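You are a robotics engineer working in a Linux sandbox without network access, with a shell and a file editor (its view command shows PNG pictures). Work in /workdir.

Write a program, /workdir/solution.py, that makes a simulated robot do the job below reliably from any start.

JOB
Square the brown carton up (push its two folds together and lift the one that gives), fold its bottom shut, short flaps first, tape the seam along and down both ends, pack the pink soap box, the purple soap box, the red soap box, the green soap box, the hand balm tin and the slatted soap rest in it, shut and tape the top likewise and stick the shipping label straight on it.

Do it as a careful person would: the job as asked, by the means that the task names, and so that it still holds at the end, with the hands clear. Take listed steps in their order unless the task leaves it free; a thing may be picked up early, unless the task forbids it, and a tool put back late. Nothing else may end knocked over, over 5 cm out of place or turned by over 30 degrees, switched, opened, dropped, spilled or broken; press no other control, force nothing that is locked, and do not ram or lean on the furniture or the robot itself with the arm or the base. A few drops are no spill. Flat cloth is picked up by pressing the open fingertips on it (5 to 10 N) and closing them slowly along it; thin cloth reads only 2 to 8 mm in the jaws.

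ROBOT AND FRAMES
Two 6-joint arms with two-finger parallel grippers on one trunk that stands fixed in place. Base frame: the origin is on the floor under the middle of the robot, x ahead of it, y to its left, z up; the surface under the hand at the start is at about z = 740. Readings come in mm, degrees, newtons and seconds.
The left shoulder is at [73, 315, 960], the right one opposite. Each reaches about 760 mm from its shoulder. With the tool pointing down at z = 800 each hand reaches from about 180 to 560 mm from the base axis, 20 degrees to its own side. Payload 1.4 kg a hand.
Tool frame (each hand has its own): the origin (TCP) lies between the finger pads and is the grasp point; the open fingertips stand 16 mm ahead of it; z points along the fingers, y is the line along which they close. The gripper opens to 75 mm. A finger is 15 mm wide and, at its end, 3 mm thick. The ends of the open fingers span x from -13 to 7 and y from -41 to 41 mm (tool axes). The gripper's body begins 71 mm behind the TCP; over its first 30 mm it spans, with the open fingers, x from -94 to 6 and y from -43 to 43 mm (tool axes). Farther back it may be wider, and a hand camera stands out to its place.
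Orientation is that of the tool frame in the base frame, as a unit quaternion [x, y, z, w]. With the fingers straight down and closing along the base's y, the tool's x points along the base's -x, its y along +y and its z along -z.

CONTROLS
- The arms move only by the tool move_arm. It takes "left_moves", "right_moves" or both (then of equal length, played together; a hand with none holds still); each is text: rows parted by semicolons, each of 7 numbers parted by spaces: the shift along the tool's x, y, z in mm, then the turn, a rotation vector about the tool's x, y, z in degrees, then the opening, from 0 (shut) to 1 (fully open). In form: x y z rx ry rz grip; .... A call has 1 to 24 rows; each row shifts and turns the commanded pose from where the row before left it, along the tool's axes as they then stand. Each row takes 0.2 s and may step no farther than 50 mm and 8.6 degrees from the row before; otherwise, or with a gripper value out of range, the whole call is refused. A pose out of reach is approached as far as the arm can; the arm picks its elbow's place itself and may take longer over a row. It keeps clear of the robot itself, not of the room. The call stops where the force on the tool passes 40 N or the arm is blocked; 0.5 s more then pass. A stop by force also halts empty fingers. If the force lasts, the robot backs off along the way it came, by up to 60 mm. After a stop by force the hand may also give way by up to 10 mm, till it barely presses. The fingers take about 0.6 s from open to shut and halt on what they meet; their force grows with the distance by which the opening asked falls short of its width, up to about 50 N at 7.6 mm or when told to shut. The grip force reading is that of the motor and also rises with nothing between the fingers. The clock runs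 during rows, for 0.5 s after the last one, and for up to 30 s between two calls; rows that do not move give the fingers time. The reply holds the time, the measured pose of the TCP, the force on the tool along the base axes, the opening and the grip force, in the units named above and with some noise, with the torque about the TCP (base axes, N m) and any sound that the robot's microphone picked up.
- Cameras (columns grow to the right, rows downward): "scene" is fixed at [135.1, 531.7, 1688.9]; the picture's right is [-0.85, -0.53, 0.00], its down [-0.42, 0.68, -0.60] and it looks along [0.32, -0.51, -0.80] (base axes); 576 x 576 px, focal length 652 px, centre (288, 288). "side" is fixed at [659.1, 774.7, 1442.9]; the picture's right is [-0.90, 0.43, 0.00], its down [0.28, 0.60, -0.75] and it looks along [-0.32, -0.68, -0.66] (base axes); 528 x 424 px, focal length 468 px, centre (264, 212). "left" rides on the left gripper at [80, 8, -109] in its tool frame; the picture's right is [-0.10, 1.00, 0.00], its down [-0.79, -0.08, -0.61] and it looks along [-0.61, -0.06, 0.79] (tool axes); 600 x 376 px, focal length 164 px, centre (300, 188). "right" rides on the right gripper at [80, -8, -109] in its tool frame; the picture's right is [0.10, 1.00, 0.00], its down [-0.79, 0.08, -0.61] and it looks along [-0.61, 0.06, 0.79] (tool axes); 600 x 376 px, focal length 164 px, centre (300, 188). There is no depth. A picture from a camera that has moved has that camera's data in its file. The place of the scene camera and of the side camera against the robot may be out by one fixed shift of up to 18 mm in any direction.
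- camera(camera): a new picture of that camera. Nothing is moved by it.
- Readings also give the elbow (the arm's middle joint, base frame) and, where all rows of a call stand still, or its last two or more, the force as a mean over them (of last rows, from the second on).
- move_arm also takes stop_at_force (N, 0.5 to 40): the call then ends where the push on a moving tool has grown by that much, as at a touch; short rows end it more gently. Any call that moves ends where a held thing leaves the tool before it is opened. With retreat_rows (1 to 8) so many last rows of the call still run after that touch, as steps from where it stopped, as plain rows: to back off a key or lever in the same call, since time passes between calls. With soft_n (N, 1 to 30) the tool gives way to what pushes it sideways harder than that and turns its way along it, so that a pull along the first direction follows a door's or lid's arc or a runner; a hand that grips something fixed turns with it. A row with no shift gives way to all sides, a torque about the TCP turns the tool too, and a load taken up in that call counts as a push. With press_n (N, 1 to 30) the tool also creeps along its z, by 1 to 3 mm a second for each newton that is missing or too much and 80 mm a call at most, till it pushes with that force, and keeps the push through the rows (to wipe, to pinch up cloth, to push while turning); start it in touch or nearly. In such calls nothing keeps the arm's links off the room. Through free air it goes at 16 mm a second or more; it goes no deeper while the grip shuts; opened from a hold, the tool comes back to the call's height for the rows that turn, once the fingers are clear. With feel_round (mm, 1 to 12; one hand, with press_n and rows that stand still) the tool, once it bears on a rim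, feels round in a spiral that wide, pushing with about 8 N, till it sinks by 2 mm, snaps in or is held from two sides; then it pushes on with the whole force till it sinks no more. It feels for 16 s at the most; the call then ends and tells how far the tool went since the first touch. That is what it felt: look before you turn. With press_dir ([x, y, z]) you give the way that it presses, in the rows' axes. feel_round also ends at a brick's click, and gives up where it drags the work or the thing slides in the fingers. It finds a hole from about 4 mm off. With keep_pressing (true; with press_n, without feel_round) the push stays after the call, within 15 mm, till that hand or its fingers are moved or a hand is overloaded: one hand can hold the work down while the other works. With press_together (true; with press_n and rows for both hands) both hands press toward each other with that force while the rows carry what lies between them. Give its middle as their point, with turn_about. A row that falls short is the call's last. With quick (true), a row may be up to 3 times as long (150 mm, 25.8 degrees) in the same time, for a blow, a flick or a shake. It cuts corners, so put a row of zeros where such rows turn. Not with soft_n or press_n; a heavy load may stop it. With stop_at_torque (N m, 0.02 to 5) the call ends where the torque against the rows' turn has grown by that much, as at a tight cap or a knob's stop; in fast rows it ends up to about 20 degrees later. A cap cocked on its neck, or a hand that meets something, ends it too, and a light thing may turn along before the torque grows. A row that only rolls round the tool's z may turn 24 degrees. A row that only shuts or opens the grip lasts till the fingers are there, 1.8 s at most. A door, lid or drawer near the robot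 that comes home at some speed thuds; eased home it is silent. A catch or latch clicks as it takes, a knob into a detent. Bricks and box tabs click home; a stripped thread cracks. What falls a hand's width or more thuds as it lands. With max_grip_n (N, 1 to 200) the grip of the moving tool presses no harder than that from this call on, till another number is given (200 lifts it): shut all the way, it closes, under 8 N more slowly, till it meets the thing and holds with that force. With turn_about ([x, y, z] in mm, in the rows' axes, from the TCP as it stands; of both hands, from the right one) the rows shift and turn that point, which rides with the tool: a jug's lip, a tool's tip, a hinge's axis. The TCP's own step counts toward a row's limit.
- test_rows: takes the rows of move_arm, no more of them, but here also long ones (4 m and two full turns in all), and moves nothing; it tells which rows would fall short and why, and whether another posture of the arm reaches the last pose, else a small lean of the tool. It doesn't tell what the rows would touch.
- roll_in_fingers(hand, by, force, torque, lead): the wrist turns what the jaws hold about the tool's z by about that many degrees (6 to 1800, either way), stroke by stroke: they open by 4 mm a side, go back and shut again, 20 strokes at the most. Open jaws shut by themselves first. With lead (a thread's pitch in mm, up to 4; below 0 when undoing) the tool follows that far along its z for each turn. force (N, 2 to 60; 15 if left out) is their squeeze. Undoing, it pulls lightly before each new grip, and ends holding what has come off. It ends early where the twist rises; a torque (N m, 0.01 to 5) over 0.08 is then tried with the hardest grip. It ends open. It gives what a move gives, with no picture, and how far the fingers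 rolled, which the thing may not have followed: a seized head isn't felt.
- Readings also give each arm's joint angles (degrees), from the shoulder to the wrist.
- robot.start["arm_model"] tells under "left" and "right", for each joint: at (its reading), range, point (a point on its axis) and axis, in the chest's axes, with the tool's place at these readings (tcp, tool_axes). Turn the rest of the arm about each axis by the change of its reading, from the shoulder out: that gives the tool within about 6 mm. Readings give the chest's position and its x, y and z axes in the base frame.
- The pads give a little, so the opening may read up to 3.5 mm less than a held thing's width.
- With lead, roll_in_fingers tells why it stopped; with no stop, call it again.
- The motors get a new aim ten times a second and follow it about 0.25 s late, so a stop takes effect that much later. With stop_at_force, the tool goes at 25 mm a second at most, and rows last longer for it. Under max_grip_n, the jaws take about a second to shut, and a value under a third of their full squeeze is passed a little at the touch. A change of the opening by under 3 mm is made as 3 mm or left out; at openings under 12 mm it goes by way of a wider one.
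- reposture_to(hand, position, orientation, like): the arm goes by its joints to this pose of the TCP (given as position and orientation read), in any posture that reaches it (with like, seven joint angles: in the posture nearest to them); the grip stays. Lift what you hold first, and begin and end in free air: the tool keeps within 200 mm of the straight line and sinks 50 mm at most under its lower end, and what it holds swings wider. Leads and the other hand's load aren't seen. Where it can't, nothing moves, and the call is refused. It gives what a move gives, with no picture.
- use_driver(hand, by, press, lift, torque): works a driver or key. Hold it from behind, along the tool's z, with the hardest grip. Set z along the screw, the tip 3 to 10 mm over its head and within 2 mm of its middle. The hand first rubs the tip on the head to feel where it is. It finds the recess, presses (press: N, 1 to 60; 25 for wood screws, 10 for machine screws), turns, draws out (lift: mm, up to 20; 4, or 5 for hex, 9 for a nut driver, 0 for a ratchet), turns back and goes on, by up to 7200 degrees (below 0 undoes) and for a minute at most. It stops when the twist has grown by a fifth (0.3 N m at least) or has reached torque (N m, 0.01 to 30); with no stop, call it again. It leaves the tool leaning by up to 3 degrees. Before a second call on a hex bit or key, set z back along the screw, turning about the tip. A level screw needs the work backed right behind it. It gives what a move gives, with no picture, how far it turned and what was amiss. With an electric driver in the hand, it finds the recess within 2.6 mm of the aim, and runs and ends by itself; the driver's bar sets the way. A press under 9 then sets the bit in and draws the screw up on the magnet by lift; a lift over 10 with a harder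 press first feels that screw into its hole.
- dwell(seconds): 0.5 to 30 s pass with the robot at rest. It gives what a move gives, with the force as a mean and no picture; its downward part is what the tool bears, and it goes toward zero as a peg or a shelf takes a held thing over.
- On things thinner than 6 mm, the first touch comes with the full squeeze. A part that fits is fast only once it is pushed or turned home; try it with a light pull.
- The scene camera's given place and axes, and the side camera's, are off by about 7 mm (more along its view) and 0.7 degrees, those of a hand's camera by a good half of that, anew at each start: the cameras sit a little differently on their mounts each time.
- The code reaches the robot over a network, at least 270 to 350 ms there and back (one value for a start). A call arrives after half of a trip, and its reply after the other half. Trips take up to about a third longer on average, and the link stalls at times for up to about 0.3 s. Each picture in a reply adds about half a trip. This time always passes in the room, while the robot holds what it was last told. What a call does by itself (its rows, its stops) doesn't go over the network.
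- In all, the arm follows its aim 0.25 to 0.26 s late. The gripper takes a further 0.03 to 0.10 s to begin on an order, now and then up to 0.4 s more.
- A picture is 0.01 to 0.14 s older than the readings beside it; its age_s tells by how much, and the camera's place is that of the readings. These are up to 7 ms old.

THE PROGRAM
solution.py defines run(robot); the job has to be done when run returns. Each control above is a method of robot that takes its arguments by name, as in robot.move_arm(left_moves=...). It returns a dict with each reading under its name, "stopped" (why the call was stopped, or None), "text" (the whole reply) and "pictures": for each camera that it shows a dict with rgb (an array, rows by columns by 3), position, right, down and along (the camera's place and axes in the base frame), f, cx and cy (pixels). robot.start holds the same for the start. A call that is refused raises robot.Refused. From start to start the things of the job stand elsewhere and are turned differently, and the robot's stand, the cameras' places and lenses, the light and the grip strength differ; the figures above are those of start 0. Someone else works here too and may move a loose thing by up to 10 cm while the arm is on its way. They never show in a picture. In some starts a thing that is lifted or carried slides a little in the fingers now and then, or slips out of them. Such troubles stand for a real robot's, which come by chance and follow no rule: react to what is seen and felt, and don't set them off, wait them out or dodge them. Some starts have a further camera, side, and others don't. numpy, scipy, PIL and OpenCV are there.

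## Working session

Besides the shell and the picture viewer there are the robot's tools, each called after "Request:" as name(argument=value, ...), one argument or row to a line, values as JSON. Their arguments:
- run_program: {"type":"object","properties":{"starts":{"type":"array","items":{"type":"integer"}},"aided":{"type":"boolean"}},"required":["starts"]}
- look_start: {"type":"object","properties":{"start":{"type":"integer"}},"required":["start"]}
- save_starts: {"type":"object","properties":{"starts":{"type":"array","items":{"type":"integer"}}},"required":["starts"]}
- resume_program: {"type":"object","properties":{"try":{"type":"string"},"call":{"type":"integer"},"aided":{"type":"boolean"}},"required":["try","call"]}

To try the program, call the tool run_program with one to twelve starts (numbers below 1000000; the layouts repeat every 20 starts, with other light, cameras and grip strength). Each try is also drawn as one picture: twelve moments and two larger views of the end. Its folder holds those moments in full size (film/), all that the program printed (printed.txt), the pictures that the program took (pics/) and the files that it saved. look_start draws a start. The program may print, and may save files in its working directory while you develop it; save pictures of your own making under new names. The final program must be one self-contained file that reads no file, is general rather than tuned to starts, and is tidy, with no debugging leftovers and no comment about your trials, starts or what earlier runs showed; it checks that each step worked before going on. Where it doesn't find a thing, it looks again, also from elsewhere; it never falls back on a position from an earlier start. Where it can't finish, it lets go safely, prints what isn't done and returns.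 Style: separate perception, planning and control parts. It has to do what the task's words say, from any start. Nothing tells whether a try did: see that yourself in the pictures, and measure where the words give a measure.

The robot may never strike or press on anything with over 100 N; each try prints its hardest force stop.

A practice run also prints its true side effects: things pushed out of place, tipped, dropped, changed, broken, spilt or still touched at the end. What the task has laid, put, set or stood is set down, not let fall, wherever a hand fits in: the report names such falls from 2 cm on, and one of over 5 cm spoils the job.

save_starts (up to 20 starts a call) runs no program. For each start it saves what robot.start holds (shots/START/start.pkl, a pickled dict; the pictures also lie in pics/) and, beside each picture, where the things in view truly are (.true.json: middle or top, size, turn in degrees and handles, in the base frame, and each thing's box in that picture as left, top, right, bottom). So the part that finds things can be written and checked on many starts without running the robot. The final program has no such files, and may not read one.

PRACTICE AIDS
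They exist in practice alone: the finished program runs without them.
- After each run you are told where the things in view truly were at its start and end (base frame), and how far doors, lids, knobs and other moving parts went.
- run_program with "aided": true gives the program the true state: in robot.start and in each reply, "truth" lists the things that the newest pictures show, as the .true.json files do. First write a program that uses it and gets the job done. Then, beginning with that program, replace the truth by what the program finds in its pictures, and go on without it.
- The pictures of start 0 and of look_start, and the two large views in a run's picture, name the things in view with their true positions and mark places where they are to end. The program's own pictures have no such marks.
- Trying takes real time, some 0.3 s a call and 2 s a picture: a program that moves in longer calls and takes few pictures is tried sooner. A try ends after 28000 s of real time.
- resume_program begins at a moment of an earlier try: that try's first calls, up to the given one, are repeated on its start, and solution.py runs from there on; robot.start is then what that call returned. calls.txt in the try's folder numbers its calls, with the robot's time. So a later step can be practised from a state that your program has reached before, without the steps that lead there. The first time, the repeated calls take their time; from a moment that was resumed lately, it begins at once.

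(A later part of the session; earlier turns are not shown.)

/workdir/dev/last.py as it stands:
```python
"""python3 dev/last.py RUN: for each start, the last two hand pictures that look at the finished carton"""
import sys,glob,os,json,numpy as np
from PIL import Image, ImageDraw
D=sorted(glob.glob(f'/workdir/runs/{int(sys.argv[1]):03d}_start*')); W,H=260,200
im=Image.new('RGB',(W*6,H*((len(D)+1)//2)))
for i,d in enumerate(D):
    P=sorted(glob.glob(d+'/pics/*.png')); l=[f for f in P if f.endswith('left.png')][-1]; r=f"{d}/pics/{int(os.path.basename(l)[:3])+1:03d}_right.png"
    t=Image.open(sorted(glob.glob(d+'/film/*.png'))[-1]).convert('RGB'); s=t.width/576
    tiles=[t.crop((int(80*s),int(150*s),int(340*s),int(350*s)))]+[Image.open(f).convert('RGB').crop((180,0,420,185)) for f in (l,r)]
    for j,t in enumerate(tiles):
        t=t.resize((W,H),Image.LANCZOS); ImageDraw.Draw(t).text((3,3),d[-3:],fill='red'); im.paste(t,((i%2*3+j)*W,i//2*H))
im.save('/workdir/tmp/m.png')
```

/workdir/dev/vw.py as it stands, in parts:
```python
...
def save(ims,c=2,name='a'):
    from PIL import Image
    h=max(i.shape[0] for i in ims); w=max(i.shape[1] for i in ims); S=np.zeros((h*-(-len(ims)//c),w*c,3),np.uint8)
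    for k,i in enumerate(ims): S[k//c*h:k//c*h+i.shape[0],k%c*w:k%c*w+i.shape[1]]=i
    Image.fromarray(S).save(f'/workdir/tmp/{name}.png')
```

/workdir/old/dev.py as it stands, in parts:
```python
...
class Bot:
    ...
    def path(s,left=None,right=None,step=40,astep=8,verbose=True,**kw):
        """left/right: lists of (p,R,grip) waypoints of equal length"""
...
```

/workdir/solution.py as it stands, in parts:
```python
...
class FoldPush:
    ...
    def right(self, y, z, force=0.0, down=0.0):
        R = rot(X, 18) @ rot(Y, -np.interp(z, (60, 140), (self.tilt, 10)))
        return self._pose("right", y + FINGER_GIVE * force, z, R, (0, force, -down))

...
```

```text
truly, parts that move: brown carton front bottom flap turns from 90 (shut) to 0 (open) degrees: 0 at the start, 0 to 90.4 on the way, 90 at the end; brown carton left bottom flap turns from 90 (shut) to 0 (open) degrees: 0 at the start, 0 to 156.2 on the way, 89.7 at the end; brown carton back bottom flap turns from 90 (shut) to 0 (open) degrees: 0 at the start, -13.5 to 90.4 on the way, 90 at the end; brown carton left wall turns from 90 (shut) to 0 (open) degrees: 2 at the start, 2 to 135 on the way, 89.9 at the end; brown carton back wall turns from 90 (shut) to 0 (open) degrees: 178 at the start, 45 to 178 on the way, 90.1 at the end; brown carton left top flap turns from 90 (shut) to 0 (open) degrees: 0 at the start, 0 to 90 on the way, 89.9 at the end; brown carton front top flap turns from 90 (shut) to 0 (open) degrees: 0 at the start, -5.8 to 90.3 on the way, 90.2 at the end; brown carton back top flap turns from 90 (shut) to 0 (open) degrees: 0 at the start, 0 to 90.3 on the way, 90.2 at the end
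pack the red soap box: a move ended early (stopped in row 3 (left hand): the held thing left the tool; the commanded pose is now the measured one)
The red soap box slipped out of the fingers.
The carton is packed, taped and labelled.
```

```bash
cd /workdir; md5sum solution.py; python3 dev/last.py 102; python3 - <<'E'
from PIL import Image, ImageDraw
import glob,os
d='/workdir/runs/102_start602/'
F=[f for f in sorted(glob.glob(d+'pics/*right.png')) if int(os.path.basename(f)[:3])>=180]
print([os.path.basename(f)[:3] for f in F])
im=Image.new('RGB',(1500,314*2+500))
for i,f in enumerate(F[:1]+F[3:8]):
    t=Image.open(f).convert('RGB').resize((500,314)); ImageDraw.Draw(t).text((4,4),os.path.basename(f),fill='yellow'); im.paste(t,(i%3*500,i//3*314))
for i,f in enumerate(sorted(glob.glob(d+'film/*.png'))[-3:]):
    t=Image.open(f).convert('RGB').resize((500,500)); ImageDraw.Draw(t).text((4,4),os.path.basename(f),fill='yellow'); im.paste(t,(i*500,628))
im.save('/workdir/tmp/m2.png')
E
```

```text
39790c4be5c7d888a5aa079457cd83ab  solution.py
['180', '182', '195', '199', '201', '211', '213', '216', '219', '221', '223', '227', '229', '231', '235', '237', '239', '242', '244', '247', '250']
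```

View /workdir/tmp/m.png

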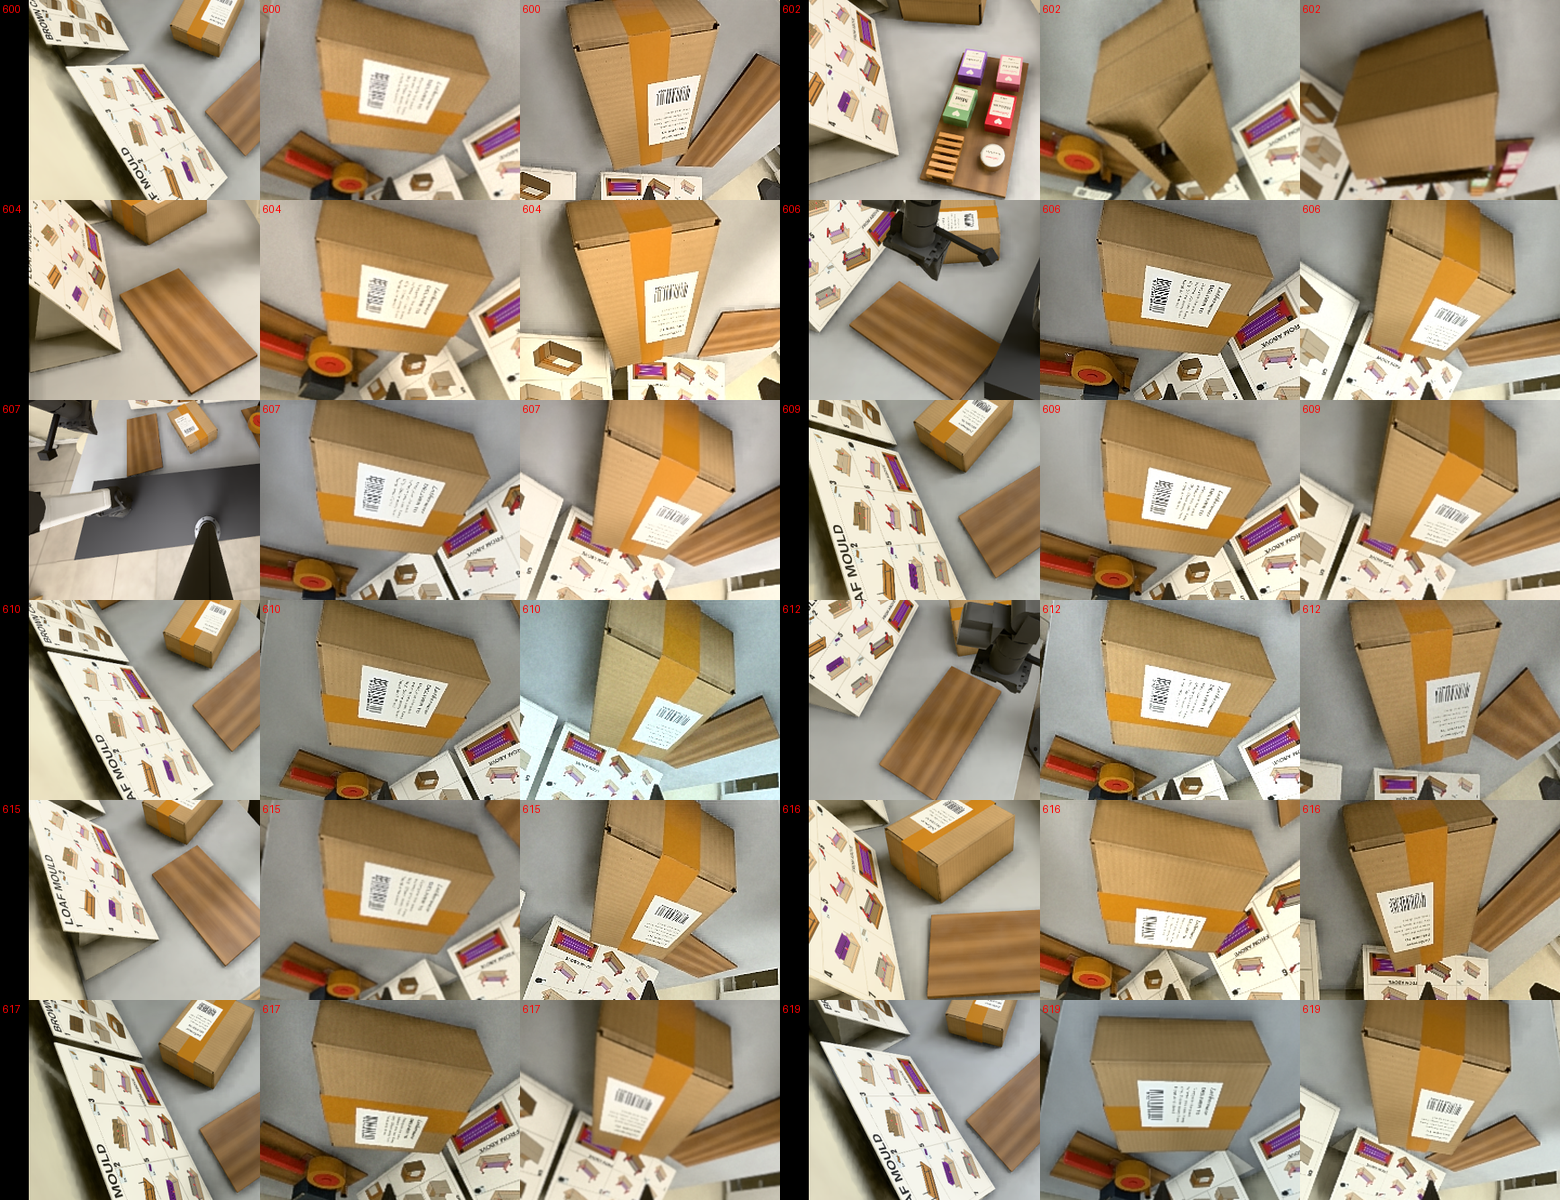

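View /workdir/tmp/m2.png

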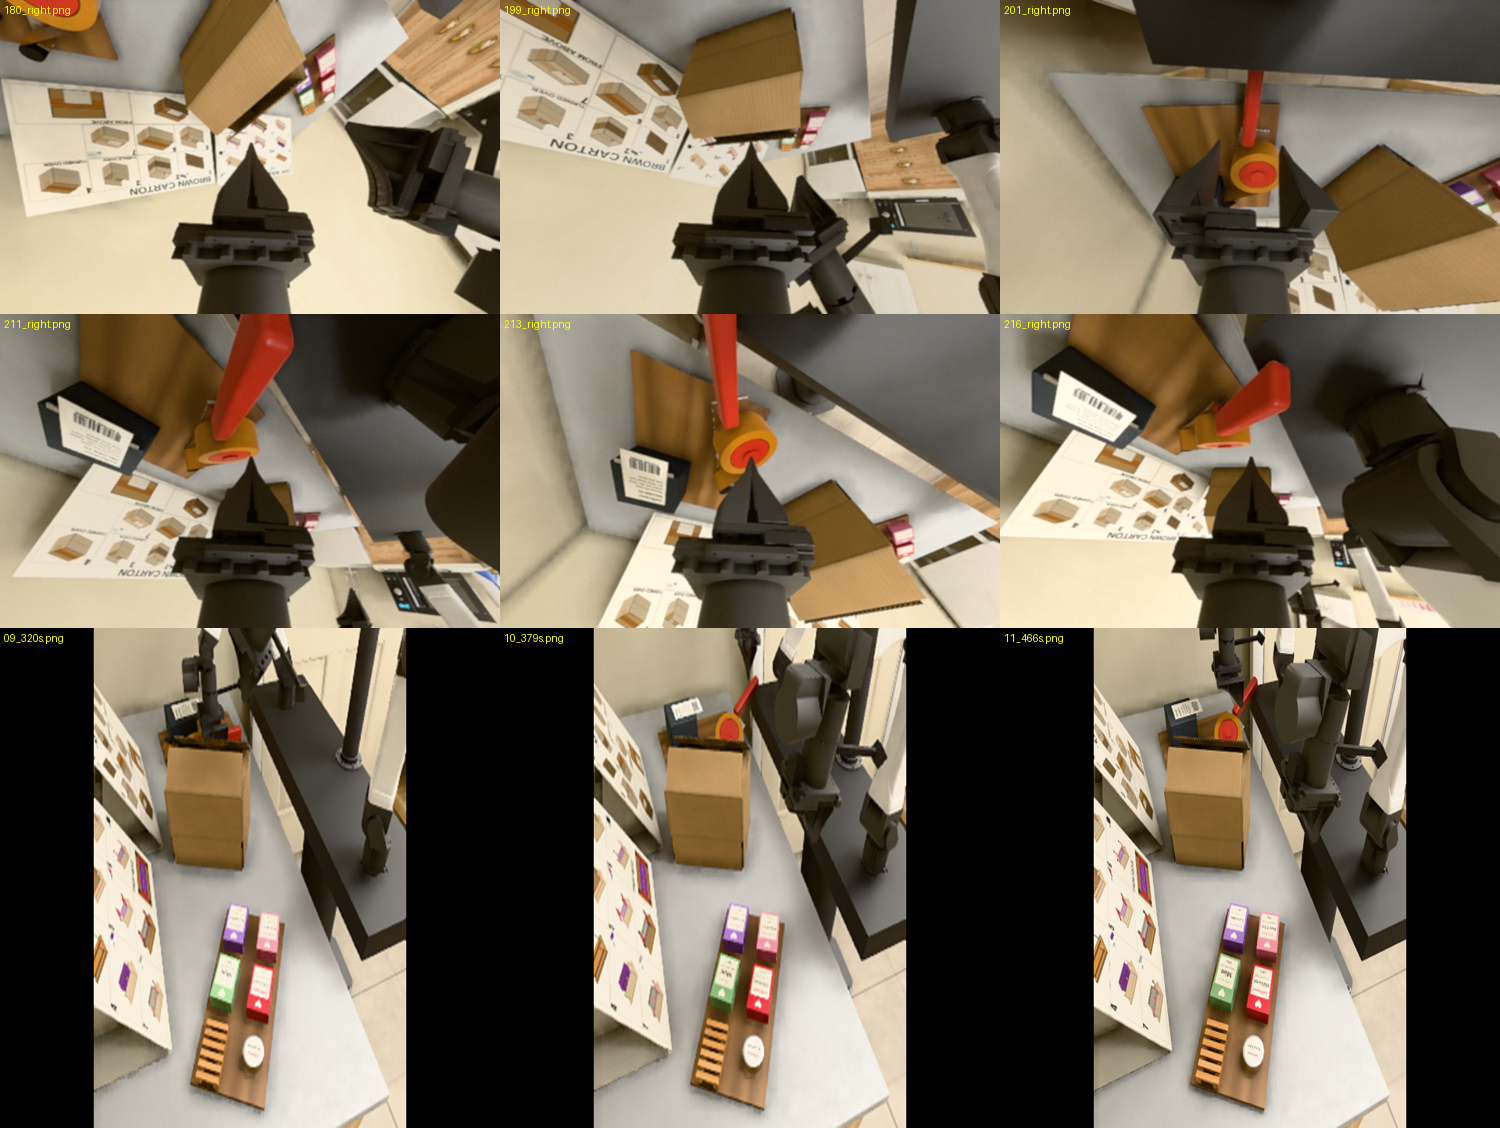

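```bash
cd /workdir && md5sum solution.py tmp/final_v3.py && python3 -m py_compile solution.py && echo compiled && wc -l solution.py && python3 dev/lint.py; grep -nE "open\(|truth|pickle|/workdir|imwrite|\.save\(" solution.py | head
```

```text
39790c4be5c7d888a5aa079457cd83ab  solution.py
39790c4be5c7d888a5aa079457cd83ab  tmp/final_v3.py
compiled
2713 solution.py
undefined set()
spacing 19
spacing 518
```

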